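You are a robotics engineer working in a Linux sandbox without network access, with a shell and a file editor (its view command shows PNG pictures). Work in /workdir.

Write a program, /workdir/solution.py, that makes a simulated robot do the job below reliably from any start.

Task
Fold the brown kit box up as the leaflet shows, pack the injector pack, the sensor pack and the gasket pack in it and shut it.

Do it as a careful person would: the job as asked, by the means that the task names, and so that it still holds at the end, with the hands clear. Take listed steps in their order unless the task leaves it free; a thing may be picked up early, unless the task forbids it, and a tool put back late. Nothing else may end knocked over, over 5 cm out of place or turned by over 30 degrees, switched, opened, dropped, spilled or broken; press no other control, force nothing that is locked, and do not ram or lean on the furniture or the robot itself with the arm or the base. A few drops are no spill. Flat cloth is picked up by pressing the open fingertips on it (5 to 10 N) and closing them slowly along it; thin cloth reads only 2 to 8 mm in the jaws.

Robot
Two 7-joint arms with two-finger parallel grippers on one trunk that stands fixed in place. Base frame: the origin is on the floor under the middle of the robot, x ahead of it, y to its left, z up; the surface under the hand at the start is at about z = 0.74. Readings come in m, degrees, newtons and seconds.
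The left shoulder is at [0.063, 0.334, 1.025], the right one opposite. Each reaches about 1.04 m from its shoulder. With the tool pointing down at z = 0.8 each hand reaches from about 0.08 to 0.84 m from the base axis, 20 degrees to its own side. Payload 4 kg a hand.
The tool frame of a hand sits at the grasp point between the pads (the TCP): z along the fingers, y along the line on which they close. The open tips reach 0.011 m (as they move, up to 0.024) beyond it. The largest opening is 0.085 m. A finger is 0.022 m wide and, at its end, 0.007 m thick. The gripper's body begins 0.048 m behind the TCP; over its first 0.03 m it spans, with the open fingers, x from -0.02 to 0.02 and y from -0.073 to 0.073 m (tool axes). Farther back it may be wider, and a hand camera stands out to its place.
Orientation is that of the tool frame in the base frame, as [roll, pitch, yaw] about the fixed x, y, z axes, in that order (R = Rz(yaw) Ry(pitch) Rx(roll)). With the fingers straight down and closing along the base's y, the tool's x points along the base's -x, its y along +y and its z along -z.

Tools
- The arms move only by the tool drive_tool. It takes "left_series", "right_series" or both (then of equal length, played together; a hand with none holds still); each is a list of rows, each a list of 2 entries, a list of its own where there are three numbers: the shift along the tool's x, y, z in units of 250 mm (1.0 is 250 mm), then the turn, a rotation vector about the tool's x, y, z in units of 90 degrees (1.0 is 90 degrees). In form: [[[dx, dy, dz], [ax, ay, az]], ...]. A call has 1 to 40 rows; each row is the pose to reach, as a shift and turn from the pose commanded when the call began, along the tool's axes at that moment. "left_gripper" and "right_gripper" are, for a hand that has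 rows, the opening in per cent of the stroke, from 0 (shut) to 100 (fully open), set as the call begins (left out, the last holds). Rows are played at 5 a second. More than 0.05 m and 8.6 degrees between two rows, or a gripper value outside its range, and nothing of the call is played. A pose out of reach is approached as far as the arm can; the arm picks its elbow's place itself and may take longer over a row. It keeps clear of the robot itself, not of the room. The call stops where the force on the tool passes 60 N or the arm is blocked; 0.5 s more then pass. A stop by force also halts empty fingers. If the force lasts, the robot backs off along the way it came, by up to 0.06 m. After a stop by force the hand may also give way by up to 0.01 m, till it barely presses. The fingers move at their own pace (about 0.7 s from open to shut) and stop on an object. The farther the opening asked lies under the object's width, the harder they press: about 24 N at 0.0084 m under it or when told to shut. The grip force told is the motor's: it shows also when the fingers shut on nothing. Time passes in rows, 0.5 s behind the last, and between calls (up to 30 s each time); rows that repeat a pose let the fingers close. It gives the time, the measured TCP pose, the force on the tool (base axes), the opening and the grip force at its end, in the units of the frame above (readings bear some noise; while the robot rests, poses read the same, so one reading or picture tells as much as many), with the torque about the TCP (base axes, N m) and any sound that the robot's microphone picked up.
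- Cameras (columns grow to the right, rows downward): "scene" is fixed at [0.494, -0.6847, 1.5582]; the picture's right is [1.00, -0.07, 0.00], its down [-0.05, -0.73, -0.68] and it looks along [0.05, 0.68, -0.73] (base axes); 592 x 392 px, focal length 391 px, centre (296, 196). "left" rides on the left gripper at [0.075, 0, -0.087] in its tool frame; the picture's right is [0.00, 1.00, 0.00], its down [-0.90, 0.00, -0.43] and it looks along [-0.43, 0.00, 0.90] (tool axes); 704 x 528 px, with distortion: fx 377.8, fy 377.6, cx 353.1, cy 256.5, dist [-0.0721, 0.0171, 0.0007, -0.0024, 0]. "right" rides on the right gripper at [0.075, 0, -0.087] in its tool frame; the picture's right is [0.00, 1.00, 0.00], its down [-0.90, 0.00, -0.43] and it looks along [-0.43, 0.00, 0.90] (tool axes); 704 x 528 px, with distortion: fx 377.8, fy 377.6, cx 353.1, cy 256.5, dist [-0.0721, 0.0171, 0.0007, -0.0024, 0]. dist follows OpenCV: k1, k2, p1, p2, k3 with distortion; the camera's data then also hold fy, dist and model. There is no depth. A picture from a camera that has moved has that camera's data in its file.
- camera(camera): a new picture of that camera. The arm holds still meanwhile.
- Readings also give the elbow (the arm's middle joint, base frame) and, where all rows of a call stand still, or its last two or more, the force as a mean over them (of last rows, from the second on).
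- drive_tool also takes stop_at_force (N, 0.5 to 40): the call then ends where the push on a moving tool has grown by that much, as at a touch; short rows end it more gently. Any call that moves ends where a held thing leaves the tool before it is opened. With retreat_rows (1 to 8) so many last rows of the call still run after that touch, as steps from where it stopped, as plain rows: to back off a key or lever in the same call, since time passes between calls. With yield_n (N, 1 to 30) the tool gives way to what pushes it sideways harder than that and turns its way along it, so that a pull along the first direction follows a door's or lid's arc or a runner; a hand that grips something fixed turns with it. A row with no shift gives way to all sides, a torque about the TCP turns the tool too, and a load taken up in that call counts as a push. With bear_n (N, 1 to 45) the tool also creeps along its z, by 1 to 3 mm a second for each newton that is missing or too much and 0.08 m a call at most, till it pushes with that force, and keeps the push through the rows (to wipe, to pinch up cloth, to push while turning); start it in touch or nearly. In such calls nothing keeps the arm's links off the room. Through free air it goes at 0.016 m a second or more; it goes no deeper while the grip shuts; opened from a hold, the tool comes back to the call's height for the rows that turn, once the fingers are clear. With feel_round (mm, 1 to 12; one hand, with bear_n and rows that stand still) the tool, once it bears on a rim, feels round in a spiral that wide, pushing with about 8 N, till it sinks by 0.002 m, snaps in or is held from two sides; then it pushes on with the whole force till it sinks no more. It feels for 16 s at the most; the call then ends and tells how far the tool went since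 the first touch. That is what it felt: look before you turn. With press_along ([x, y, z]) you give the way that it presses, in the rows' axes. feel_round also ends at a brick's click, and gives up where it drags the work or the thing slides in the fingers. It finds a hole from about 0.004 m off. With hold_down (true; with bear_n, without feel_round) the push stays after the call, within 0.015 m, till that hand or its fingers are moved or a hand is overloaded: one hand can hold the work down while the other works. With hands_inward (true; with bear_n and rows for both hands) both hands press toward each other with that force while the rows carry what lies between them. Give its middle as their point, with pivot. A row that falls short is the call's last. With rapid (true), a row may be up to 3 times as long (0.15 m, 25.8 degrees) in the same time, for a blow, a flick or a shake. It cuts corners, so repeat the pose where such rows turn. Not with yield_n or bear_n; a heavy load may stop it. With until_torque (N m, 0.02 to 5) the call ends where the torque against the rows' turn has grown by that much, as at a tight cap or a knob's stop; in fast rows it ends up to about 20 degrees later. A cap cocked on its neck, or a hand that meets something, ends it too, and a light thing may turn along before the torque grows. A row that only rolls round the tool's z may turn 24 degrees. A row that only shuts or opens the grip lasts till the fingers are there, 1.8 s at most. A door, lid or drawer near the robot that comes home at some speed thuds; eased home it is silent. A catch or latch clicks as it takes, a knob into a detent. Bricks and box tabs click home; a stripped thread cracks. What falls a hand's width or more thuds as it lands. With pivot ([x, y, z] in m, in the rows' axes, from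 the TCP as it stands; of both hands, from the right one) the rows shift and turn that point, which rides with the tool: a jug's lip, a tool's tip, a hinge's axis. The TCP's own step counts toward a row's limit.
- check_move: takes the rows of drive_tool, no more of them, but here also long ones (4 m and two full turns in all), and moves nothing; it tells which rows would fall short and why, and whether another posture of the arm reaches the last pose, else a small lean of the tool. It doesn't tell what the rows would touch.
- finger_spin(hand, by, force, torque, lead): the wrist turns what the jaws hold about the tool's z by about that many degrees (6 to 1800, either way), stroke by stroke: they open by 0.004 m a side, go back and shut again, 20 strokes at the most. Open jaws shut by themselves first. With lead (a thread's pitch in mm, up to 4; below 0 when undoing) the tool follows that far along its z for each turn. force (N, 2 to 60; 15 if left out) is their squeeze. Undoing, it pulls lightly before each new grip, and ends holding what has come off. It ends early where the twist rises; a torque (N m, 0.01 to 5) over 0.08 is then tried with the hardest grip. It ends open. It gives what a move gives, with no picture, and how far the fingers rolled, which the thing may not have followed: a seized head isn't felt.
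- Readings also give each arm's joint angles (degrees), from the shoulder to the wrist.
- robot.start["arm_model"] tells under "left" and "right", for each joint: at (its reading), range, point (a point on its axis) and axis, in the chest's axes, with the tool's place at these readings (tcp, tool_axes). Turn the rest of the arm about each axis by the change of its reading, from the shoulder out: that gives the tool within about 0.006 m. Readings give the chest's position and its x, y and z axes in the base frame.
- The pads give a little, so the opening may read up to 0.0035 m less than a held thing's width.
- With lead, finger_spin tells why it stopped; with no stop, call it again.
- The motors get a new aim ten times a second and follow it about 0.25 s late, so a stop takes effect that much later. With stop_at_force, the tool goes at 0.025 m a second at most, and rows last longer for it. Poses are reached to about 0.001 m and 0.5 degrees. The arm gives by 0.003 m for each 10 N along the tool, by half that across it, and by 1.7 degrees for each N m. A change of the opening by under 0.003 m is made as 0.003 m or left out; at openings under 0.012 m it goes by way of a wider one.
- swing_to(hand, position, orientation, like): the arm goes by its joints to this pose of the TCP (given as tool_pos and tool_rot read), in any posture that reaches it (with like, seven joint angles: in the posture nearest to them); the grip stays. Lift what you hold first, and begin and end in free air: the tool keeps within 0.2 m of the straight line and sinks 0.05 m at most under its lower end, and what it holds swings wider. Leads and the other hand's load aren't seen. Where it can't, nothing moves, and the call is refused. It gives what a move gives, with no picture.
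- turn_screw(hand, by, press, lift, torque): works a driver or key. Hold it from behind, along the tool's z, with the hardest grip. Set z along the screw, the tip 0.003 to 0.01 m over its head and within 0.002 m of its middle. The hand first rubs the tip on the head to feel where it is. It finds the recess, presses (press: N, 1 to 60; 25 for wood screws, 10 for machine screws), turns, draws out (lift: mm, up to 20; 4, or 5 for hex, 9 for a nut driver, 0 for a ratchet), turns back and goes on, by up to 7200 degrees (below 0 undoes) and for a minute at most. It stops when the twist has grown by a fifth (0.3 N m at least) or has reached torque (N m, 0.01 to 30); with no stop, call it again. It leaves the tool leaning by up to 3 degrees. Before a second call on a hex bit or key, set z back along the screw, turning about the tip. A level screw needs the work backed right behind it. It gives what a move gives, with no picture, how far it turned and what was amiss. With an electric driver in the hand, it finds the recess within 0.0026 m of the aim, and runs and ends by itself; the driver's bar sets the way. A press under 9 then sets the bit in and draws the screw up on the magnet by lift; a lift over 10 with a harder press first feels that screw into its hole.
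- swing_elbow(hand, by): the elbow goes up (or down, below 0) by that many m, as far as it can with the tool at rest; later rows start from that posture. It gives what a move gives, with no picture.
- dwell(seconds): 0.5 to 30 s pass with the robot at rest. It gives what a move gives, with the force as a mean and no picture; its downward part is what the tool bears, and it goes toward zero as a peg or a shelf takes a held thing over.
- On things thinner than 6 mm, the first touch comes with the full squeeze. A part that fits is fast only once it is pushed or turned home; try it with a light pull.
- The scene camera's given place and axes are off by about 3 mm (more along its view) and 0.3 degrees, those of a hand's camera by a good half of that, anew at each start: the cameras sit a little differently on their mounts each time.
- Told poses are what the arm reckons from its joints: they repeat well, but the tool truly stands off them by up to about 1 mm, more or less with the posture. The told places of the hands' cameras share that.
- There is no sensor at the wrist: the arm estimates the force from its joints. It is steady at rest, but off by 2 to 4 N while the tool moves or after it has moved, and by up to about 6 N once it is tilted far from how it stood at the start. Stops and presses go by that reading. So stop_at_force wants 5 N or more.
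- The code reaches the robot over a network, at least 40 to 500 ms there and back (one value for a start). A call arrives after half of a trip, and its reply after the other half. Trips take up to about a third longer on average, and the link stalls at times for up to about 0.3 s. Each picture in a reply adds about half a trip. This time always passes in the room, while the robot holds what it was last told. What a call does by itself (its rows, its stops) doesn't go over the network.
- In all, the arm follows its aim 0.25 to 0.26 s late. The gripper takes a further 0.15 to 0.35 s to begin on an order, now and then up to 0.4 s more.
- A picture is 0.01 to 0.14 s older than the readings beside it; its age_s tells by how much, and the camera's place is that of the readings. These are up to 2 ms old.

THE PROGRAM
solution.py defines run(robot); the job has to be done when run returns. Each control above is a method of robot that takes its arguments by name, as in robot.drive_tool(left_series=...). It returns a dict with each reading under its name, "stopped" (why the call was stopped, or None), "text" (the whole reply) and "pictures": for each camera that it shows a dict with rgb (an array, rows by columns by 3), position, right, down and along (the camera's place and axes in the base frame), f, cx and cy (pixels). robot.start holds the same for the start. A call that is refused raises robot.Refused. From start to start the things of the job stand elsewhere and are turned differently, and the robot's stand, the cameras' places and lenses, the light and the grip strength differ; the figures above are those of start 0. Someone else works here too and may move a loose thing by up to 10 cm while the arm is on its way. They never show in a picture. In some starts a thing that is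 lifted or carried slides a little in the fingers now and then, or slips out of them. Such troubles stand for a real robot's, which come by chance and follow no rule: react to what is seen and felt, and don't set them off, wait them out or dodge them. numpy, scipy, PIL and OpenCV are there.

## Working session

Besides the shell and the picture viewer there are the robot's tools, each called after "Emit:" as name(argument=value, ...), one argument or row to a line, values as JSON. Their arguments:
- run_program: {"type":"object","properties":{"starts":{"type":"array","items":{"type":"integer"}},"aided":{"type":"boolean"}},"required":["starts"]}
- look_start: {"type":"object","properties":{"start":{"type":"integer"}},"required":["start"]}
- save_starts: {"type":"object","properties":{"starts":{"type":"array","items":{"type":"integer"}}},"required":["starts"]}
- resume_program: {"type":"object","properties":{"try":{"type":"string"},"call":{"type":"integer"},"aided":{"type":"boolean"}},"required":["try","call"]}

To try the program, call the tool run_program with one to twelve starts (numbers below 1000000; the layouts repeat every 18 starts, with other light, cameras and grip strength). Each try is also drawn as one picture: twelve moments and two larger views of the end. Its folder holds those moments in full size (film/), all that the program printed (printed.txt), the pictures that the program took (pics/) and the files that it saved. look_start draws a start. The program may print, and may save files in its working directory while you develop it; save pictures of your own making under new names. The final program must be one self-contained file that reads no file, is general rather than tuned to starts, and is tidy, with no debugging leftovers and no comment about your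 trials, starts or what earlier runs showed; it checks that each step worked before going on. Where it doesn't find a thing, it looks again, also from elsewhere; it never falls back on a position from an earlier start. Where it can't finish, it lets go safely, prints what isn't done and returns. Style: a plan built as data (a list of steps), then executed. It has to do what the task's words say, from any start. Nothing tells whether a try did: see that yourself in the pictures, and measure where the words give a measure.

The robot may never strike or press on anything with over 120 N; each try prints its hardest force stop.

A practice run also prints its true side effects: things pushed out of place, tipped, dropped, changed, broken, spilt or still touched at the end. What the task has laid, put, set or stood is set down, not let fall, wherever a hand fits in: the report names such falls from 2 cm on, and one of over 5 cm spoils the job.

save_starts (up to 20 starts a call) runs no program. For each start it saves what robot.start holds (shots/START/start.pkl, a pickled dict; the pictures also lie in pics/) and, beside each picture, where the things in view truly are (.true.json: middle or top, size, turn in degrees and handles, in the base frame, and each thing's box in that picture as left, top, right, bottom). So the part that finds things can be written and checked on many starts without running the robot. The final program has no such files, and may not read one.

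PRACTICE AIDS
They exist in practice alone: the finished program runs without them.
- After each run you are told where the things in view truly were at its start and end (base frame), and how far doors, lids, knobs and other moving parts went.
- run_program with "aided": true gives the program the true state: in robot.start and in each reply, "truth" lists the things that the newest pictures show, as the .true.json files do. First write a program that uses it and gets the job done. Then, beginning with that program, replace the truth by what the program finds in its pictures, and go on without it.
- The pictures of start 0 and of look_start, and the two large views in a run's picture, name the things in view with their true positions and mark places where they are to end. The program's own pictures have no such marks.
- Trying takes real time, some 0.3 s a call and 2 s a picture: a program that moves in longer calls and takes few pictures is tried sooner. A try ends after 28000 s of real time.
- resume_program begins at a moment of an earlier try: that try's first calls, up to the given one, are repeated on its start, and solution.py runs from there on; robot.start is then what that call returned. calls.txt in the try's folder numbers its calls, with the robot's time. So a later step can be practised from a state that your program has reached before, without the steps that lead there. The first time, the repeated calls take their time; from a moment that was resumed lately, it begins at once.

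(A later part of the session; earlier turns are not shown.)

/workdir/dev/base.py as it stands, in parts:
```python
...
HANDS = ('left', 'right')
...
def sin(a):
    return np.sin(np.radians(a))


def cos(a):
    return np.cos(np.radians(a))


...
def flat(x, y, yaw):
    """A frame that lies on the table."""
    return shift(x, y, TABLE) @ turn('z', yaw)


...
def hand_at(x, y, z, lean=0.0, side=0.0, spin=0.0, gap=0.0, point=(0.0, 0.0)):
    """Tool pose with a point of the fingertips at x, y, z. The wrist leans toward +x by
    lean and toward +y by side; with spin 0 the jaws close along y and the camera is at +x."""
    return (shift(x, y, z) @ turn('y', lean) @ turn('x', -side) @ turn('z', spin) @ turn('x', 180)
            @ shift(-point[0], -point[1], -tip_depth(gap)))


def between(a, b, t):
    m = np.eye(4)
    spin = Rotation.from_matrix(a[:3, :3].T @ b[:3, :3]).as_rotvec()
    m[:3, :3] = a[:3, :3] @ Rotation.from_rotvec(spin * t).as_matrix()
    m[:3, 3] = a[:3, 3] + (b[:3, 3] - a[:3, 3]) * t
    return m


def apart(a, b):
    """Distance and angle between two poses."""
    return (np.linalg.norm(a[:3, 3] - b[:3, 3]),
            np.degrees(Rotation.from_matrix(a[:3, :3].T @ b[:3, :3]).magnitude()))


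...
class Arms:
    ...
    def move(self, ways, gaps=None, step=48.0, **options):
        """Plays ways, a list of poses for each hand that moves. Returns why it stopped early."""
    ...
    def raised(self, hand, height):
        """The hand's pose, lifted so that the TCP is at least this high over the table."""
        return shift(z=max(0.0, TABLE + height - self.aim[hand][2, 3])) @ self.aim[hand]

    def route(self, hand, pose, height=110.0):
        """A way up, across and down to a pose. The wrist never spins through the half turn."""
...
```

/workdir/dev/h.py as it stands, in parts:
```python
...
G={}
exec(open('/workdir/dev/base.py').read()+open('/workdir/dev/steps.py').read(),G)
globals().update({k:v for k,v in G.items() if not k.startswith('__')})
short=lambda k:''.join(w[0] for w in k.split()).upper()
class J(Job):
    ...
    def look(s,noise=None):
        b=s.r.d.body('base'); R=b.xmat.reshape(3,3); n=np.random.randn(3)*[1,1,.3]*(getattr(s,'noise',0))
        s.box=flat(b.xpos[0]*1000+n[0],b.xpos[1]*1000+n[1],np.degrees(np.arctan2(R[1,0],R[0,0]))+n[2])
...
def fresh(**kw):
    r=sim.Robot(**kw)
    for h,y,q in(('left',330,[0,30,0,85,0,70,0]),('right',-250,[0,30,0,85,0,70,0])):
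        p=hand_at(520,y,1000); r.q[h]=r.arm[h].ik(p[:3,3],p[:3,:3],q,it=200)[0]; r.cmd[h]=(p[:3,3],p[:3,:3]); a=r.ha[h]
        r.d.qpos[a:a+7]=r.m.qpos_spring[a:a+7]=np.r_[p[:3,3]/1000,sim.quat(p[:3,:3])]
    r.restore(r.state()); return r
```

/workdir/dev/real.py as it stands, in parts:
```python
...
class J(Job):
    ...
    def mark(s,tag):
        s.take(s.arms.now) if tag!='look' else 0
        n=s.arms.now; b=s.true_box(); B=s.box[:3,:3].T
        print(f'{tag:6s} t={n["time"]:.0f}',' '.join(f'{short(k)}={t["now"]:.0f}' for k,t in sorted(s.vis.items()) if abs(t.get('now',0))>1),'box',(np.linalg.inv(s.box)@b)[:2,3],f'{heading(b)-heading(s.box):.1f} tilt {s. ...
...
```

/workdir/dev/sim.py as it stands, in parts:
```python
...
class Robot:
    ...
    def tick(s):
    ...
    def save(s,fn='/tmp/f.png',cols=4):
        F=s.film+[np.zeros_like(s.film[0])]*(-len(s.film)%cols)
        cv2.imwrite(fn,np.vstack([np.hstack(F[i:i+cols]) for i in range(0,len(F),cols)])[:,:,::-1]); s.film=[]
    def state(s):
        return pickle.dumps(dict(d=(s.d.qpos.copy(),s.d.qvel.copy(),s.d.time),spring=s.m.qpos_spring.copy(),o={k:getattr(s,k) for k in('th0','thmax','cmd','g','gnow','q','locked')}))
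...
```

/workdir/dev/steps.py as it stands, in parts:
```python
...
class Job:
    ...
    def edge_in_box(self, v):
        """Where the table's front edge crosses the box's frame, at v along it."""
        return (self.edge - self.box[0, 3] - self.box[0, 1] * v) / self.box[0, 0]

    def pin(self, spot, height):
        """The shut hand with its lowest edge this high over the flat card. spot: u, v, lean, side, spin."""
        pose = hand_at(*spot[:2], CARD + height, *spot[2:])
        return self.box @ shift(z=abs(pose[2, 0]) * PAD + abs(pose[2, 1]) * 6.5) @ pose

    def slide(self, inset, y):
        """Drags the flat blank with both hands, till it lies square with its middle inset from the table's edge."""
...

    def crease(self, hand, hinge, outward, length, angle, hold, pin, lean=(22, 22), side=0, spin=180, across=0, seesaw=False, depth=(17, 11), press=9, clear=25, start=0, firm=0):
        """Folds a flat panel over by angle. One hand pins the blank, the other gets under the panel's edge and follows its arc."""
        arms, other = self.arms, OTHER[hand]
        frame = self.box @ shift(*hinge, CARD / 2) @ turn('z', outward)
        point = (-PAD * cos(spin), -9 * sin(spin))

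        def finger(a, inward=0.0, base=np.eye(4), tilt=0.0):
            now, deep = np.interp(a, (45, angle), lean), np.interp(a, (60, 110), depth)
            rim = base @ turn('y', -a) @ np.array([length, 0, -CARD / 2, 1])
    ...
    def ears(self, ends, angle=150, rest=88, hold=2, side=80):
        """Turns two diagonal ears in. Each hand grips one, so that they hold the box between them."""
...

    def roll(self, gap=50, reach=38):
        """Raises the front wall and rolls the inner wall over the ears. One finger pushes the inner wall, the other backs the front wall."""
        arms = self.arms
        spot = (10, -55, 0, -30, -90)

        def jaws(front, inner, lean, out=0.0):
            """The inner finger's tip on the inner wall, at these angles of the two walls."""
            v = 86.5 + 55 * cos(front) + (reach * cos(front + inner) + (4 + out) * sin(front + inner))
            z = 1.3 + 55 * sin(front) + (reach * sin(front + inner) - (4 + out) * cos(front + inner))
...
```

```bash
cd /workdir; cat >> dev/h.py <<'E'
def setang(r,**kw):
    N={short(k):k for k in sim.PAN}
    for k,a in kw.items():
        i=r.names.index(N[k]); r.d.qpos[r.qa[i]]=np.radians(a); r.th0[i]=max(0,a-7); r.thmax[i]=(a+2)/0.6
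    r.tick(); sim.mujoco.mj_forward(r.m,r.d)
E
cat > /tmp/a2.py <<'E'
exec(open('/workdir/dev/h.py').read())
import sys
for side,ear in ((88,88),(85,85),(82,85),(79,85)):
    print('----',side,ear)
    r=fresh(x=500,y=50,yaw=0,xe=352); 
    setang(r,LS=side,RS=side,LFE=ear,RFE=ear,LBE=ear,RBE=ear,LLW=90,RLW=90,LF=100,FW=46,WT=36,IW=36)
    j=J(r); j.film=side==88; j.view=dict(eye=(-380,300,260),at=(0,70,40))
    j.roll()
    if j.film: r.save()
E
python /tmp/a2.py
```

```text
---- 88 88
set      t=4 LS=88 RS=88 LFE=88 RFE=88 LBE=88 RBE=88 FW=46 WT=36 IW=36 LF=100 LLW=90 RLW=90 box [0.  0.  1.3] -0.0 F [0. 0. 0.] [ 0.  -0.1 16.7] max 17 d 192 
raise    t=6 LS=88 RS=88 LFE=88 RFE=88 LBE=88 RBE=88 FW=65 WT=38 IW=36 LF=100 LLW=90 RLW=90 box [-0.  -0.   1.3] 0.0 F [-0.   1.3  0.4] [ 0.  -0.1 16.7] max 2 d 153 
raise    t=7 LS=88 RS=88 LFE=89 RFE=89 LBE=88 RBE=88 FW=81 WT=46 IW=41 LF=100 LLW=90 RLW=90 box [-0.  -0.1  1.3] 0.0 F [-0.   1.7  1.3] [-0.  -0.2 16.7] max 3 d 121 
roll     t=8 LS=88 RS=88 LFE=89 RFE=89 LBE=88 RBE=88 FW=89 WT=57 IW=51 LF=100 LLW=90 RLW=90 box [-0.  -0.2  1.2] 0.0 F [-0.   1.7  3.2] [-0.  -0.3 16.7] max 7 d 98 
roll     t=9 LS=88 RS=88 LFE=89 RFE=90 LBE=88 RBE=88 FW=89 WT=61 IW=61 LF=100 LLW=90 RLW=90 box [-0.  -0.2  1.2] 0.0 F [0.  1.9 6. ] [-0.  -0.3 16.7] max 8 d 66 
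squeeze  t=10 LS=88 RS=88 LFE=89 RFE=89 LBE=88 RBE=88 FW=84 WT=49 IW=79 LF=100 LLW=90 RLW=90 box [-0.  -0.3  1.3] 0.0 F [-0.   1.  -1.2] [-0.  -0.3 16.7] max 6 d 72 
squeeze  t=11 LS=88 RS=88 LFE=89 RFE=89 LBE=88 RBE=88 FW=83 WT=47 IW=82 LF=100 LLW=90 RLW=90 box [0.  0.  1.3] -0.0 F [ 0.1 -5.8 -3.6] [ 0.   0.1 16.7] max 7 d 78 
squeeze  t=12 LS=88 RS=88 LFE=89 RFE=89 LBE=88 RBE=88 FW=83 WT=41 IW=89 LF=100 LLW=90 RLW=90 box [0.1 2.9 1.3] -0.2 F [ 0.4 -9.3 -4.3] [-0.1  4.  16.7] max 12 d 84 
squeeze  t=13 LS=88 RS=88 LFE=89 RFE=89 LBE=88 RBE=88 FW=83 WT=37 IW=94 LF=100 LLW=90 RLW=90 box [0.1 4.2 1.3] -0.2 F [  0.7 -11.6  -4.8] [-0.2  5.8 16.9] max 14 d 87 
left     t=16 LS=90 RS=90 LFE=88 RFE=88 LBE=88 RBE=88 FW=67 WT=34 IW=85 BW=21 L=3 LF=100 LLW=90 RLW=90 box [-0.2 27.8 41.7] -0.1 F [ 0.  -0.  -0.2] [0. 0. 0.] max 27 d 82 
---- 85 85
set      t=4 LS=85 RS=85 LFE=85 RFE=85 LBE=85 RBE=85 FW=45 WT=36 IW=36 LF=100 LLW=90 RLW=90 box [ 0.  -0.   1.3] 0.0 F [0. 0. 0.] [-0.1 -0.1 16.7] max 17 d 192 {'link~left back ear'}
raise    t=6 LS=85 RS=85 LFE=86 RFE=86 LBE=85 RBE=85 FW=65 WT=38 IW=36 LF=100 LLW=90 RLW=90 box [ 0.  -0.1  1.3] 0.0 F [-0.   1.4  0.3] [-0.1 -0.1 16.7] max 2 d 153 {'link~left back ear'}
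raise    t=7 LS=85 RS=84 LFE=88 RFE=88 LBE=85 RBE=85 FW=81 WT=46 IW=42 LF=100 LLW=90 RLW=90 box [ 0.  -0.1  1.3] 0.0 F [-0.   1.7  1.3] [-0.1 -0.2 16.7] max 3 d 121 {'link~left back ear'}
roll     t=8 LS=85 RS=84 LFE=90 RFE=90 LBE=85 RBE=85 FW=87 WT=54 IW=55 LF=100 LLW=90 RLW=90 box [ 0.  -0.3  1.2] -0.0 F [-0.   2.7  4.2] [-0.1 -0.3 16.7] max 7 d 98 {'link~left back ear'}
roll     t=9 LS=85 RS=85 LFE=91 RFE=91 LBE=85 RBE=85 FW=88 WT=56 IW=66 LF=100 LLW=90 RLW=90 box [-0.  -0.3  1.2] -0.0 F [-0.   2.5  6.2] [-0.2 -0.4 16.7] max 11 d 66 {'link~left back ear'}
squeeze  t=10 LS=85 RS=85 LFE=89 RFE=89 LBE=85 RBE=85 FW=86 WT=47 IW=78 LF=100 LLW=90 RLW=90 box [-0.  -0.3  1.3] 0.0 F [-0.1 -1.8 -1. ] [-0.2 -0.4 16.7] max 6 d 72 {'link~left back ear'}
squeeze  t=11 LS=85 RS=85 LFE=89 RFE=89 LBE=85 RBE=85 FW=86 WT=46 IW=81 LF=100 LLW=90 RLW=90 box [0.1 0.9 1.3] -0.1 F [ 0.2 -7.7 -3.3] [-0.2  1.3 16.7] max 9 d 78 {'link~left back ear'}
squeeze  t=12 LS=85 RS=85 LFE=89 RFE=89 LBE=85 RBE=85 FW=86 WT=40 IW=88 LF=100 LLW=90 RLW=90 box [0.1 3.9 1.3] -0.2 F [  0.4 -11.9  -5.2] [-0.4  5.4 18.6] max 12 d 84 {'link~left back ear'}
squeeze  t=13 LS=85 RS=85 LFE=89 RFE=89 LBE=85 RBE=85 FW=85 WT=35 IW=93 LF=100 LLW=90 RLW=90 box [0.1 5.2 1.3] -0.2 F [  0.5 -13.6  -5.2] [-0.4  7.4 16.9] max 15 d 87 {'link~left back ear'}
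left     t=16 LS=90 RS=90 LFE=88 RFE=88 LBE=86 RBE=85 FW=70 WT=35 IW=84 BW=18 L=2 LF=100 LLW=90 RLW=90 box [-0.2 27.2 45.4] -0.1 F [-0.  -0.  -0.2] [0. 0. 0.] max 33 d 82 {'link~left back ear'}
---- 82 85
set      t=4 LS=82 RS=82 LFE=85 RFE=85 LBE=85 RBE=85 FW=46 WT=36 IW=36 LF=100 LLW=90 RLW=90 box [ 0.  -0.   1.3] -0.0 F [0. 0. 0.] [ 0.  -0.1 16.7] max 17 d 192 
raise    t=6 LS=82 RS=82 LFE=85 RFE=85 LBE=85 RBE=85 FW=65 WT=38 IW=36 LF=100 LLW=90 RLW=90 box [-0.  -0.   1.3] 0.0 F [-0.   1.3  0.4] [ 0.  -0.1 16.7] max 2 d 153 
raise    t=7 LS=81 RS=81 LFE=88 RFE=88 LBE=85 RBE=85 FW=80 WT=47 IW=42 LF=100 LLW=90 RLW=90 box [-0.  -0.1  1.3] 0.0 F [-0.   1.9  1.5] [-0.  -0.2 16.7] max 3 d 121 
roll     t=8 LS=83 RS=83 LFE=102 RFE=102 LBE=85 RBE=85 FW=92 WT=42 IW=58 LF=100 LLW=90 RLW=90 box [-0.  -0.4  1.2] 0.0 F [-0.   4.5 13.2] [-0.1 -0.3 16.7] max 14 d 98 {'link~left back ear'}
roll     t=9 LS=85 RS=85 LFE=91 RFE=91 LBE=85 RBE=85 FW=88 WT=57 IW=65 LF=100 LLW=90 RLW=90 box [-0.1 -0.6  1.2] -0.0 F [-0.   2.4  5.9] [-0.1 -0.5 16.7] max 26 d 66 {'link~left back ear'}
squeeze  t=10 LS=85 RS=85 LFE=89 RFE=89 LBE=86 RBE=85 FW=86 WT=47 IW=79 LF=100 LLW=90 RLW=90 box [-0.1 -0.6  1.3] -0.0 F [-0.1 -2.  -1.1] [-0.2 -0.4 16.7] max 5 d 72 {'link~left back ear'}
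squeeze  t=11 LS=85 RS=85 LFE=89 RFE=89 LBE=86 RBE=85 FW=86 WT=46 IW=81 LF=100 LLW=90 RLW=90 box [0.  0.7 1.3] -0.1 F [ 0.2 -7.8 -3.4] [-0.2  1.4 16.7] max 9 d 78 {'link~left back ear'}
squeeze  t=12 LS=85 RS=85 LFE=89 RFE=89 LBE=86 RBE=85 FW=86 WT=40 IW=88 LF=100 LLW=90 RLW=90 box [-0.   3.7  1.3] -0.2 F [-0.  -8.2 -2.7] [-0.4  5.4 15.7] max 14 d 84 {'link~left back ear'}
squeeze  t=13 LS=86 RS=85 LFE=89 RFE=89 LBE=86 RBE=85 FW=85 WT=35 IW=94 LF=100 LLW=90 RLW=90 box [-0.   5.1  1.3] -0.2 F [-0.1 -9.8 -2.8] [-0.5  6.8 13.9] max 16 d 87 {'link~left back ear'}
left     t=16 LS=90 RS=90 LFE=88 RFE=88 LBE=86 RBE=85 FW=68 WT=35 IW=84 BW=18 L=3 LF=100 LLW=90 RLW=90 box [-0.2 26.4 43.5] -0.1 F [-0.  -0.  -0.2] [0. 0. 0.] max 30 d 82 {'link~left back ear'}
---- 79 85
set      t=4 LS=79 RS=79 LFE=85 RFE=85 LBE=85 RBE=85 FW=46 WT=36 IW=36 LF=100 LLW=90 RLW=90 box [ 0.  -0.   1.3] -0.0 F [0. 0. 0.] [ 0.  -0.1 16.7] max 17 d 192 
raise    t=6 LS=79 RS=79 LFE=85 RFE=85 LBE=85 RBE=85 FW=65 WT=38 IW=36 LF=100 LLW=90 RLW=90 box [-0.  -0.   1.3] 0.0 F [-0.   1.3  0.4] [ 0.  -0.1 16.7] max 2 d 153 
raise    t=7 LS=79 RS=79 LFE=93 RFE=93 LBE=85 RBE=85 FW=83 WT=44 IW=41 LF=100 LLW=90 RLW=90 box [-0.  -0.1  1.2] 0.0 F [-0.   2.6  2.3] [-0.  -0.2 16.7] max 4 d 121 
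roll     t=8 LS=80 RS=80 LFE=106 RFE=106 LBE=85 RBE=85 FW=93 WT=30 IW=60 LF=100 LLW=90 RLW=90 box [-0.  -0.4  1.2] 0.0 F [-0.   7.9 25.7] [-0.  -0.5 16.6] max 22 d 98 
roll     t=9 LS=79 RS=79 LFE=103 RFE=103 LBE=85 RBE=85 FW=93 WT=27 IW=75 LF=100 LLW=90 RLW=90 box [ 0.  -1.1  1.1] 0.0 F [ 0.  14.2 54.9] [-0.  -1.  16.5] max 58 d 66 
squeeze  t=10 LS=83 RS=82 LFE=93 RFE=93 LBE=86 RBE=85 FW=91 WT=36 IW=94 LF=100 LLW=90 RLW=90 box [ 0.  -1.4  1.2] 0.0 F [ 0.   0.1 13.3] [-0.1 -0.9 16.8] max 54 d 72 
squeeze  t=11 LS=83 RS=82 LFE=89 RFE=89 LBE=86 RBE=85 FW=89 WT=34 IW=106 LF=100 LLW=90 RLW=90 box [ 0.  -1.3  1.2] -0.0 F [ 0.  -1.3 12.4] [-0.1 -0.8 16.7] max 15 d 78 {'link~left back ear'}
squeeze  t=12 LS=83 RS=82 LFE=89 RFE=89 LBE=86 RBE=85 FW=89 WT=33 IW=117 LF=100 LLW=90 RLW=90 box [ 0.  -1.3  1.2] -0.0 F [-0.  -3.9 12.5] [-0.1 -0.6 16.7] max 13 d 84 {'link~left back ear'}
squeeze  t=13 LS=84 RS=82 LFE=89 RFE=89 LBE=86 RBE=85 FW=89 WT=35 IW=124 LF=100 LLW=90 RLW=90 box [-0.  -1.1  1.2] -0.0 F [-0.  -5.1  9.4] [-0.2 -0.4 16.7] max 14 d 87 {'link~left back ear'}
left     t=16 LS=81 RS=81 LFE=87 RFE=87 LBE=86 RBE=85 FW=51 WT=35 IW=64 LF=100 LLW=90 RLW=90 box [0.1 1.3 1.3] -0.2 F [0. 0. 0.] [0. 0. 0.] max 19 d 82 {'link~left back ear'}
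```

View /tmp/f.png

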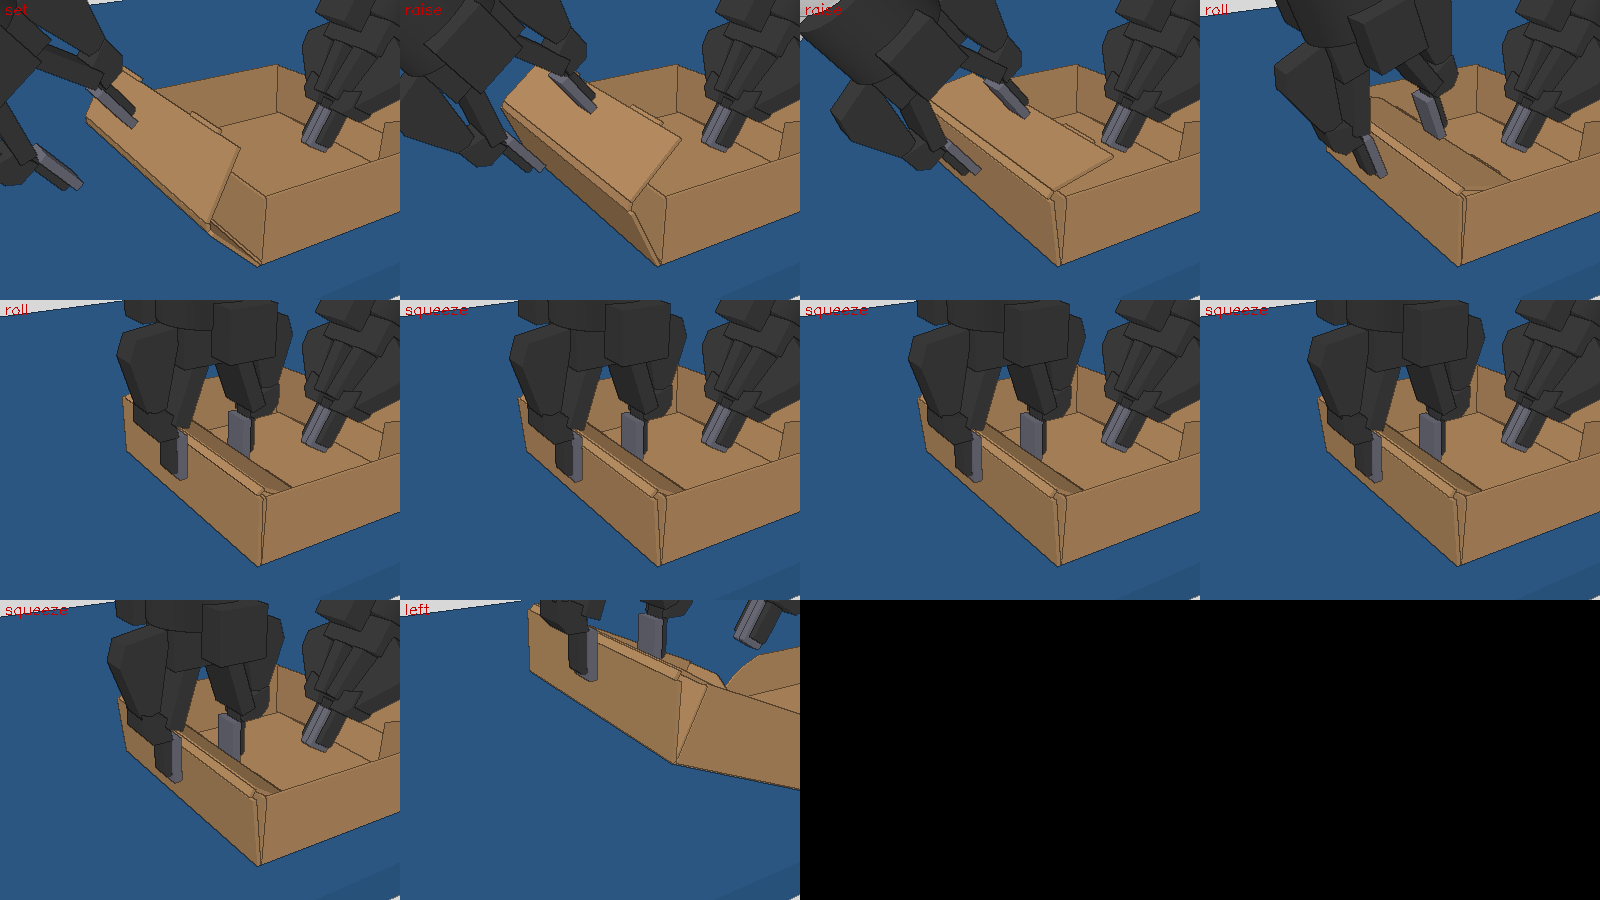

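```bash
cd /workdir; python - <<'E'
s=open('dev/steps.py').read()
i=s.index("    def roll(")
s=s[:i]+'''    def roll(self, gap=34, reach=30, front=46):
        """Raises the front wall and rolls the inner wall over the ears. One finger pushes the inner wall, the other backs the front wall."""
        arms = self.arms
        spot = (10, -45, 0, -25, -90)

        def jaws(front, inner, lean, out=0.0):
            """The inner finger's tip on the inner wall, at these angles of the two walls."""
            v = 86.5 + 55 * cos(front) + (reach * cos(front + inner) + (4 + out) * sin(front + inner))
            z = 1.3 + 55 * sin(front) + (reach * sin(front + inner) - (4 + out) * cos(front + inner))
            return self.box @ hand_at(0, v, z, side=lean, gap=gap, point=(0, gap / 2))

        def backed(z, lean, opening, v=87.0):
            """The outer finger's tip on the upright front wall."""
            return self.box @ hand_at(0, v, z, side=lean, gap=opening, point=(0, -opening / 2))

        arms.move({'right': arms.route('right', self.pin(spot, 12)) + [self.pin(spot, z) for z in (2, -4, -9)],
                   'left': arms.route('left', jaws(front - 6, 65, 40, 10), 140)}, gaps={'left': gap, 'right': 0})
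        self.mark('set')
        for aa in (np.linspace(front - 6, 64, 4), (72, 80, 86)):
            arms.move({'left': [jaws(a, np.interp(a, (40, 86), (70, 85)), 40) for a in aa]})
            self.mark('raise')
        for way in ([(38, 36), (35, 28), (32, 20)], [(28, 13), (24, 6), (20, 0)]):
            arms.move({'left': [backed(*w, gap) for w in way]})
            self.mark('roll')
        for opening in (22, 12, 0):
            arms.move({'left': [backed(18, 0, max(opening, 8))] * 2}, gaps={'left': opening})
            self.mark('squeeze')
        arms.move({'left': [backed(15, 0, 8), backed(12, 0, 8)]})
        self.mark('press')
        arms.move({'left': [backed(18, 0, 8)] * 3}, gaps={'left': 25})
        self.mark('open')
        arms.move({'left': [backed(100, 0, 8)]})
        arms.move({h: [arms.raised(h, 120)] for h in HANDS})
        self.mark('left')
'''
open('dev/steps.py','w').write(s)
E
python /tmp/a2.py | cut -c1-220 | sed 's/LBE=[0-9]* RBE=[0-9]* //; s/LF=100 LLW=90 RLW=90//'
```

```text
---- 88 88
set      t=4 LS=88 RS=88 LFE=88 RFE=88 FW=46 WT=36 IW=36  box [ 0.  -0.   1.3] -0.0 F [0. 0. 0.] [ 0.  -0.  16.9] max 17 d 179 
raise    t=6 LS=88 RS=88 LFE=88 RFE=88 FW=65 WT=37 IW=36  box [-0.  -0.   1.3] 0.0 F [-0.   1.5  0.5] [ 0.  -0.1 16.9] max 2 d 145 
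raise    t=7 LS=88 RS=88 LFE=89 RFE=89 FW=85 WT=42 IW=37  box [-0.  -0.2  1.2] 0.0 F [-0.   4.3  3.5] [-0.  -0.2 16.9] max 6 d 116 
roll     t=8 LS=88 RS=88 LFE=90 RFE=90 FW=90 WT=62 IW=53  box [-0.  -0.3  1.2] 0.0 F [-0.   1.3  4.9] [-0.  -0.3 16.9] max 10 d 87 
roll     t=9 LS=88 RS=88 LFE=92 RFE=92 FW=90 WT=74 IW=68  box [-0.  -0.3  1.2] 0.0 F [0.  0.8 6.4] [-0.  -0.3 16.9] max 9 d 55 
squeeze  t=10 LS=88 RS=88 LFE=91 RFE=91 FW=90 WT=74 IW=82  box [ 0.  -0.4  1.2] 0.0 F [0.  0.5 7.8] [ 0.  -0.3 16.9] max 12 d 61 
squeeze  t=11 LS=88 RS=88 LFE=90 RFE=90 FW=89 WT=77 IW=95  box [ 0.  -0.4  1.2] 0.0 F [0.  0.4 6.6] [ 0.  -0.3 16.9] max 10 d 66 
   !  sound: click
squeeze  t=12 LS=90 RS=90 LFE=90 RFE=90 FW=90 WT=90 IW=90  box [ 0.  -0.4  1.2] 0.0 F [-0.  -0.8  5.5] [ 0.  -0.5 16.9] max 9 d 68 
press    t=13 LS=90 RS=90 LFE=90 RFE=90 FW=90 WT=90 IW=90  box [ 0.  -0.4  1.2] 0.0 F [ 0.   0.1 17.2] [ 0.  -0.5 16.8] max 17 d 68 
open     t=14 LS=90 RS=90 LFE=90 RFE=90 FW=90 WT=90 IW=90  box [ 0.  -0.4  1.3] 0.0 F [0. 0. 0.] [ 0.  -0.4 16.9] max 15 d 68 
left     t=17 LS=90 RS=90 LFE=90 RFE=90 FW=90 WT=90 IW=90  box [ 0.  -0.3  1.3] 0.0 F [0. 0. 0.] [0. 0. 0.] max 4 d 67 
---- 85 85
set      t=4 LS=85 RS=85 LFE=85 RFE=85 FW=46 WT=36 IW=36  box [ 0.  -0.   1.3] -0.0 F [0. 0. 0.] [ 0.  -0.  16.9] max 17 d 179 
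raise    t=6 LS=85 RS=85 LFE=86 RFE=86 FW=65 WT=37 IW=36  box [-0.  -0.1  1.3] 0.0 F [-0.   1.5  0.5] [ 0.  -0.1 16.9] max 2 d 145 
raise    t=7 LS=84 RS=84 LFE=89 RFE=89 FW=85 WT=42 IW=37  box [-0.  -0.2  1.2] 0.0 F [-0.   4.3  3.5] [-0.  -0.3 16.9] max 6 d 116 
roll     t=8 LS=84 RS=84 LFE=95 RFE=95 FW=91 WT=54 IW=59  box [-0.  -0.3  1.2] 0.0 F [-0.   2.8  8.5] [-0.  -0.4 16.8] max 10 d 87 
roll     t=9 LS=84 RS=84 LFE=91 RFE=91 FW=89 WT=50 IW=89  box [-0.  -0.4  1.2] 0.0 F [-0.   1.  12.6] [-0.  -0.4 16.8] max 13 d 55 
squeeze  t=10 LS=84 RS=84 LFE=89 RFE=89 FW=88 WT=48 IW=105  box [-0.  -0.4  1.2] 0.0 F [-0.   0.5 14. ] [-0.  -0.4 16.8] max 15 d 61 
squeeze  t=11 LS=84 RS=84 LFE=89 RFE=89 FW=88 WT=50 IW=117  box [-0.  -0.5  1.2] 0.0 F [ 0.  -0.4 11.8] [ 0.  -0.4 16.8] max 16 d 66 
   !  sound: click
squeeze  t=12 LS=79 RS=79 LFE=111 RFE=111 FW=89 WT=92 IW=92  box [-0.  -1.6  1.2] 0.0 F [-0.  -1.2  3.3] [ 0.  -0.5 16.9] max 16 d 68 
press    t=13 LS=80 RS=80 LFE=112 RFE=111 FW=89 WT=92 IW=92  box [ 0.  -1.6  1.2] 0.0 F [ 0.  -0.7 15. ] [ 0.  -0.4 16.8] max 15 d 68 
open     t=14 LS=77 RS=77 LFE=106 RFE=106 FW=90 WT=92 IW=92  box [ 0.  -1.6  1.3] 0.0 F [0. 0. 0.] [ 0.  -0.4 16.9] max 13 d 68 
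left     t=17 LS=76 RS=76 LFE=105 RFE=105 FW=90 WT=92 IW=92  box [ 0.  -8.6  1.3] 0.0 F [0. 0. 0.] [0. 0. 0.] max 4 d 67 
---- 82 85
set      t=4 LS=82 RS=82 LFE=85 RFE=85 FW=46 WT=36 IW=36  box [ 0.  -0.   1.3] -0.0 F [0. 0. 0.] [ 0.  -0.  16.9] max 17 d 179 
raise    t=6 LS=82 RS=82 LFE=85 RFE=85 FW=65 WT=37 IW=36  box [-0.  -0.   1.3] 0.0 F [-0.   1.5  0.5] [ 0.  -0.1 16.9] max 2 d 145 
raise    t=7 LS=81 RS=81 LFE=89 RFE=89 FW=85 WT=42 IW=37  box [-0.  -0.2  1.2] 0.0 F [-0.   4.4  3.5] [-0.  -0.3 16.9] max 6 d 116 
roll     t=8 LS=83 RS=83 LFE=95 RFE=95 FW=91 WT=44 IW=65  box [-0.  -0.5  1.2] 0.0 F [-0.   4.3 12.9] [-0.  -0.4 16.8] max 14 d 87 
roll     t=9 LS=83 RS=83 LFE=90 RFE=91 FW=89 WT=41 IW=96  box [-0.  -0.5  1.2] 0.0 F [ 0.   0.8 16.4] [-0.  -0.4 16.8] max 20 d 55 
squeeze  t=10 LS=83 RS=83 LFE=89 RFE=89 FW=88 WT=39 IW=111  box [ 0.  -0.4  1.2] 0.0 F [ 0.  -0.2 17.3] [-0.  -0.4 16.8] max 19 d 61 
squeeze  t=11 LS=83 RS=83 LFE=89 RFE=89 FW=89 WT=42 IW=124  box [ 0.  -0.6  1.2] -0.0 F [ 0.1 -0.4 12.1] [ 0.  -0.4 16.8] max 17 d 66 
   !  sound: click
squeeze  t=12 LS=81 RS=81 LFE=115 RFE=115 FW=90 WT=91 IW=92  box [ 0.  -1.1  1.2] 0.0 F [ 0.  -0.3  9. ] [ 0.  -0.6 16.9] max 10 d 68 
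press    t=13 LS=80 RS=79 LFE=113 RFE=112 FW=90 WT=92 IW=92  box [ 0.  -1.1  1.2] 0.0 F [ 0.  -0.6 18.7] [ 0.  -0.5 16.9] max 21 d 68 
open     t=14 LS=80 RS=79 LFE=113 RFE=112 FW=90 WT=92 IW=92  box [ 0.1 -1.1  1.3] -0.0 F [0. 0. 0.] [ 0.  -0.5 16.9] max 16 d 68 
left     t=17 LS=80 RS=79 LFE=113 RFE=112 FW=90 WT=92 IW=92  box [ 0.1 -1.1  1.3] -0.0 F [0. 0. 0.] [0. 0. 0.] max 4 d 67 
---- 79 85
set      t=4 LS=79 RS=79 LFE=85 RFE=85 FW=46 WT=36 IW=36  box [ 0.  -0.   1.3] -0.0 F [0. 0. 0.] [ 0.  -0.  16.9] max 17 d 179 
raise    t=6 LS=79 RS=79 LFE=85 RFE=85 FW=65 WT=37 IW=36  box [-0.  -0.   1.3] 0.0 F [-0.   1.5  0.5] [-0.  -0.1 16.9] max 2 d 145 
raise    t=7 LS=79 RS=79 LFE=93 RFE=93 FW=85 WT=41 IW=38  box [-0.  -0.2  1.2] 0.0 F [-0.   4.6  3.9] [-0.  -0.3 16.9] max 7 d 116 
roll     t=8 LS=79 RS=79 LFE=102 RFE=103 FW=93 WT=27 IW=62  box [-0.  -0.2  1.1] 0.0 F [-0.   3.5 29.2] [-0.  -0.4 16.9] max 24 d 87 
   ! force at row 3
roll     t=9 LS=79 RS=79 LFE=101 RFE=101 FW=92 WT=26 IW=62  box [-0.  -0.4  1.2] 0.0 F [-0.   0.6 12.3] [-0.  -0.   0.4] max 61 d 55 
   ! force at row 1
squeeze  t=10 LS=79 RS=79 LFE=100 RFE=100 FW=91 WT=28 IW=60  box [-0.  -0.2  1.3] 0.0 F [-0.   0.8  9.9] [-0.  -0.   0.2] max 72 d 62 
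   ! force at row 1
squeeze  t=11 LS=79 RS=79 LFE=96 RFE=97 FW=88 WT=32 IW=55  box [-0.  -0.1  1.3] 0.0 F [-0.   1.3  6. ] [-0.  -0.   0.1] max 77 d 66 
   ! force at row 1
squeeze  t=12 LS=79 RS=79 LFE=88 RFE=88 FW=81 WT=34 IW=56  box [-0.  -0.1  1.3] 0.0 F [-0.   0.9  6. ] [-0.  -0.   0.1] max 61 d 68 
   ! force at row 2
press    t=13 LS=79 RS=79 LFE=87 RFE=88 FW=81 WT=34 IW=56  box [-0.  -0.1  1.3] 0.0 F [-0.   0.9  6.1] [-0.  -0.   0.1] max 68 d 63 
   ! force at row 1
open     t=14 LS=79 RS=79 LFE=95 RFE=96 FW=86 WT=35 IW=54  box [-0.  -2.   1.3] 0.0 F [-0.   1.4  5.3] [-0.  -0.1  0.1] max 79 d 68 
left     t=15 LS=79 RS=79 LFE=86 RFE=86 FW=50 WT=35 IW=38  box [ -0.  -13.    1.3] 0.1 F [0. 0. 0.] [0. 0. 0.] max 2 d 66 
```

```bash
cd /workdir; python - <<'E'
s=open('dev/steps.py').read()
s=s.replace("    def crease(",'''    def drag(self, inset, y):
        arms = self.arms
        def hand(frame, z):
            return frame @ hand_at(10, 0, z, gap=85)
        goal = flat(self.edge + inset, y, 0)
        arms.move({'right': arms.route('right', hand(self.box, 12))}, gaps={'right': 85})
        n = int(max(apart(self.box, goal)[0] / 15, apart(self.box, goal)[1] / 2.5)) + 1
        arms.move({'right': [hand(self.box, 3), hand(self.box, -1)] + [hand(between(self.box, goal, t), -1) for t in np.linspace(0, 1, n + 1)] + [hand(goal, z) for z in (-1, -1, 4, 20)]})
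        self.mark('slid')
        self.box = goal

    def crease(''')
open('dev/steps.py','w').write(s)
E
cat > dev/seq.py <<'E'
def up(j,h): j.arms.move({h:[j.arms.raised(h,150)]})
SEQ=[
 lambda j: j.slide(120,120),
 lambda j: j.crease('right',(-101.5,-30),180,53,152,5,(-20,45,10,30),side=20,firm=3,press=11),
 lambda j: j.crease('right',(-96.5,-225),180,45.8,172,4,(10,-175,10,30),side=0,lean=(22,8),depth=(17,8),firm=1),
 lambda j: j.slide(55,50),
 lambda j: j.crease('left',(101.5,35),0,53,152,5,(0,-45),side=30,spin=0,seesaw=True,firm=3),
 lambda j: j.crease('right',(96.5,-245),0,45.8,172,4,(0,-180),side=-30,spin=0,seesaw=True,lean=(22,8),depth=(17,8),firm=1),
 lambda j: j.crease('right',(j.edge_in_box(-340)-19,-303),-90,47,174,6,(10,-185,0,30,90),lean=(40,18),depth=(14,8),across=60,spin=90),
 lambda j: j.ears({'left':-1,'right':1},side=88),
 lambda j: j.ears({'left':1,'right':-1},side=88),
 lambda j: j.crease('left',(j.edge_in_box(200)-22,142.7),90,54.5,138,3,(0,105,0,-30,-90),lean=(40,30),depth=(14,11),across=-50,press=13,spin=-90),
 lambda j: j.crease('left',(j.edge_in_box(140)-24,86.5),90,56,85,2,(10,-30,0,-25,-90),lean=(40,40),depth=(14,11),across=-50,clear=55,side=-10,spin=-90),
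 lambda j: j.crease('right',(j.edge_in_box(-300)-19,-86.5),-90,217.8,42,1,(10,20,0,25,90),lean=(40,40),depth=(14,14),across=60,spin=90),
 lambda j: j.drag(150,50),
 lambda j: j.roll(),
]
E
cat > /tmp/a3.py <<'E'
exec(open('/workdir/dev/h.py').read()); exec(open('/workdir/dev/seq.py').read())
import sys
xe=int(sys.argv[1])
r=fresh(x=xe+190,y=100,yaw=-5,xe=xe); j=J(r); j.quiet=True
r.m.opt.noslip_iterations=4
j.arms.note=lambda: (print('   !',j.arms.now['text']) if j.arms.now['text'] else None, j.arms.now.update(text=''))
for i,f in enumerate(SEQ):
    j.mark=lambda t:None
    f(j); j.quiet=False; J.mark(j,i); j.look(); pickle.dump(r.state(),open(f'/tmp/c{xe}_{i}.pkl','wb'))
E
(python /tmp/a3.py 300 > /tmp/o300.txt 2>&1 & python /tmp/a3.py 450 > /tmp/o450.txt 2>&1; wait); grep -v ^lag /tmp/o300.txt | cut -c1-250; grep -v ^lag /tmp/o450.txt | cut -c1-250
```

```text
Traceback (most recent call last):
  File "/tmp/a3.py", line 9, in <module>
    f(j); j.quiet=False; J.mark(j,i); j.look(); pickle.dump(r.state(),open(f'/tmp/c{xe}_{i}.pkl','wb'))
                         ~~~~~~^^^^^
  File "<string>", line 19, in mark
ValueError: Unknown format code 's' for object of type 'int'
Traceback (most recent call last):
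  File "/tmp/a3.py", line 9, in <module>
    f(j); j.quiet=False; J.mark(j,i); j.look(); pickle.dump(r.state(),open(f'/tmp/c{xe}_{i}.pkl','wb'))
                         ~~~~~~^^^^^
  File "<string>", line 19, in mark
ValueError: Unknown format code 's' for object of type 'int'
```

```bash
cd /workdir; sed -i 's/J.mark(j,i)/J.mark(j,str(i))/' /tmp/a3.py; (python /tmp/a3.py 300 > /tmp/o300.txt 2>&1 & python /tmp/a3.py 450 > /tmp/o450.txt 2>&1; wait); grep -v ^lag /tmp/o300.txt | sed 's/F \[[^]]*\] \[[^]]*\]//' | cut -c1-250; grep -v ^lag /tmp/o450.txt | sed 's/F \[[^]]*\] \[[^]]*\]//'| cut -c1-250
```

```text
0        t=5  box [1.2 0.6 1.3] -1.0  max 29 d 176 
1        t=23 RS=86 box [4.3 0.7 1.3] 2.3  max 20 d 67 
   ! right out of reach row 10 by 29 mm 3 deg q=[ 89.  43.  25. 145. -13. -16. -57.]
   ! right out of reach row 5 by 2 mm 0 deg q=[ 82.  38.  24. 145. -23. -12. -39.]
2        t=38 RS=86 RLW=98 box [-1.1 -1.   1.3] 0.7  max 19 d 21 
3        t=44 RS=86 RLW=98 box [0.3 0.5 1.3] 0.4  max 31 d 76 
4        t=65 LS=87 RS=85 RLW=98 box [-5.8  0.5  1.3] 1.1  max 23 d 93 
5        t=83 LS=86 RS=86 LLW=98 RLW=98 box [ 4.6 -0.8  1.4] -2.0  max 33 d 14 
6        t=104 LS=85 RS=84 LF=95 LLW=98 RLW=98 box [1.2 4.2 1.4] -0.2  max 23 d 67 
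7        t=119 LS=87 RS=87 RFE=82 LBE=82 LF=89 LLW=93 RLW=93 box [-2.  -0.1  1.3] -0.8  max 46 d 46 
8        t=134 LS=87 RS=87 LFE=83 RFE=74 LBE=73 RBE=82 LF=89 LLW=93 RLW=92 box [4.  0.  1.4] 0.8  max 33 d 46 
9        t=148 LS=87 RS=86 LFE=83 RFE=75 LBE=73 RBE=82 WT=51 IW=22 LF=89 LLW=93 RLW=92 box [-1.  -0.6  1.3] -1.9  max 29 d 19 
   ! force at row 1
10       t=155 LS=85 RS=84 LFE=82 RFE=75 LBE=73 RBE=81 FW=11 WT=53 IW=22 LF=89 LLW=93 RLW=92 box [ 12.6 -34.8   1.3] -3.9  max 84 d 75 {'left foll b~table'}
   ! right out of reach row 8 by 9 mm 1 deg q=[-42.  27. -29. 145. -60.  27.  43.]
11       t=166 LS=81 RS=84 LFE=82 RFE=75 LBE=76 RBE=81 FW=8 WT=53 IW=22 BW=8 L=-1 LF=89 LLW=93 RLW=92 box [ 0.1 -2.6  1.3] -0.1  max 17 d 180 {'left cam~inner wall'}
12       t=172 LS=81 RS=84 LFE=82 RFE=75 LBE=76 RBE=81 FW=2 WT=51 IW=22 BW=2 L=-1 LF=89 LLW=93 RLW=92 box [-12.6  -5.4   1.3] -4.4  max 28 d -41 
13       t=189 LS=80 RS=81 LFE=83 RFE=83 LBE=76 RBE=81 FW=11 WT=56 IW=41 BW=1 L=-1 LF=89 LLW=93 RLW=92 box [-0.  -0.4  1.3] 0.0  max 17 d -36 
0        t=5  box [1.6 0.6 1.3] -1.1  max 25 d 176 
1        t=23 RS=86 box [4.3 0.7 1.3] 2.3  max 20 d 67 
2        t=38 RS=86 RLW=98 box [-1.1 -0.9  1.3] 0.7  max 21 d 21 
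3        t=44 RS=86 RLW=98 box [0.2 0.3 1.3] 0.4  max 23 d 76 
   ! left out of reach row 5 by 67 mm 12 deg q=[  7.  88. -12.   2. -23. 116. -23.]
4        t=65 LS=87 RS=85 RLW=98 box [-5.8  0.4  1.3] 1.1  max 23 d 93 
5        t=83 LS=86 RS=86 LLW=98 RLW=98 box [ 4.5 -0.8  1.4] -2.0  max 29 d 14 
6        t=104 LS=84 RS=84 LF=95 LLW=98 RLW=98 box [1.7 5.4 1.4] -0.3  max 23 d 67 
7        t=119 LS=87 RS=87 RFE=83 LBE=82 LF=89 LLW=94 RLW=93 box [-4.7 -0.1  1.3] -0.8  max 37 d 46 
8        t=134 LS=87 RS=87 LFE=83 RFE=74 LBE=73 RBE=82 LF=89 LLW=93 RLW=92 box [2.1 0.  1.3] 0.9  max 35 d 46 
9        t=148 LS=87 RS=87 LFE=83 RFE=74 LBE=73 RBE=82 WT=50 IW=21 LF=89 LLW=93 RLW=92 box [ 0.2 -0.6  1.3] 0.0  max 27 d 17 
10       t=158 LS=83 RS=78 LFE=83 RFE=83 LBE=73 RBE=82 FW=42 WT=48 IW=19 LF=89 LLW=93 RLW=92 box [ 0.5 -0.5  1.3] -0.1  max 18 d 73 {'link~'}
   ! force at row 15
   ! force at row 2
11       t=166 LS=83 RS=86 LFE=83 RFE=83 LBE=73 RBE=82 FW=35 WT=55 IW=32 LF=85 LLW=93 RLW=92 box [ 41.5 -82.6   1.3] -7.5  max 65 d 177 {'link~lid flap', 'right foll a~lid flap'}
12       t=172 LS=83 RS=86 LFE=82 RFE=83 LBE=73 RBE=82 FW=37 WT=52 IW=30 LF=85 LLW=93 RLW=92 box [ -9.6 -19.9   1.3] -0.2  max 45 d 4 
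   !  sound: click
13       t=188 LS=89 RS=89 LFE=90 RFE=90 LBE=73 RBE=82 FW=90 WT=90 IW=90 LF=85 LLW=93 RLW=92 box [ 0.  -0.4  1.3] -0.0  max 48 d 3 
```

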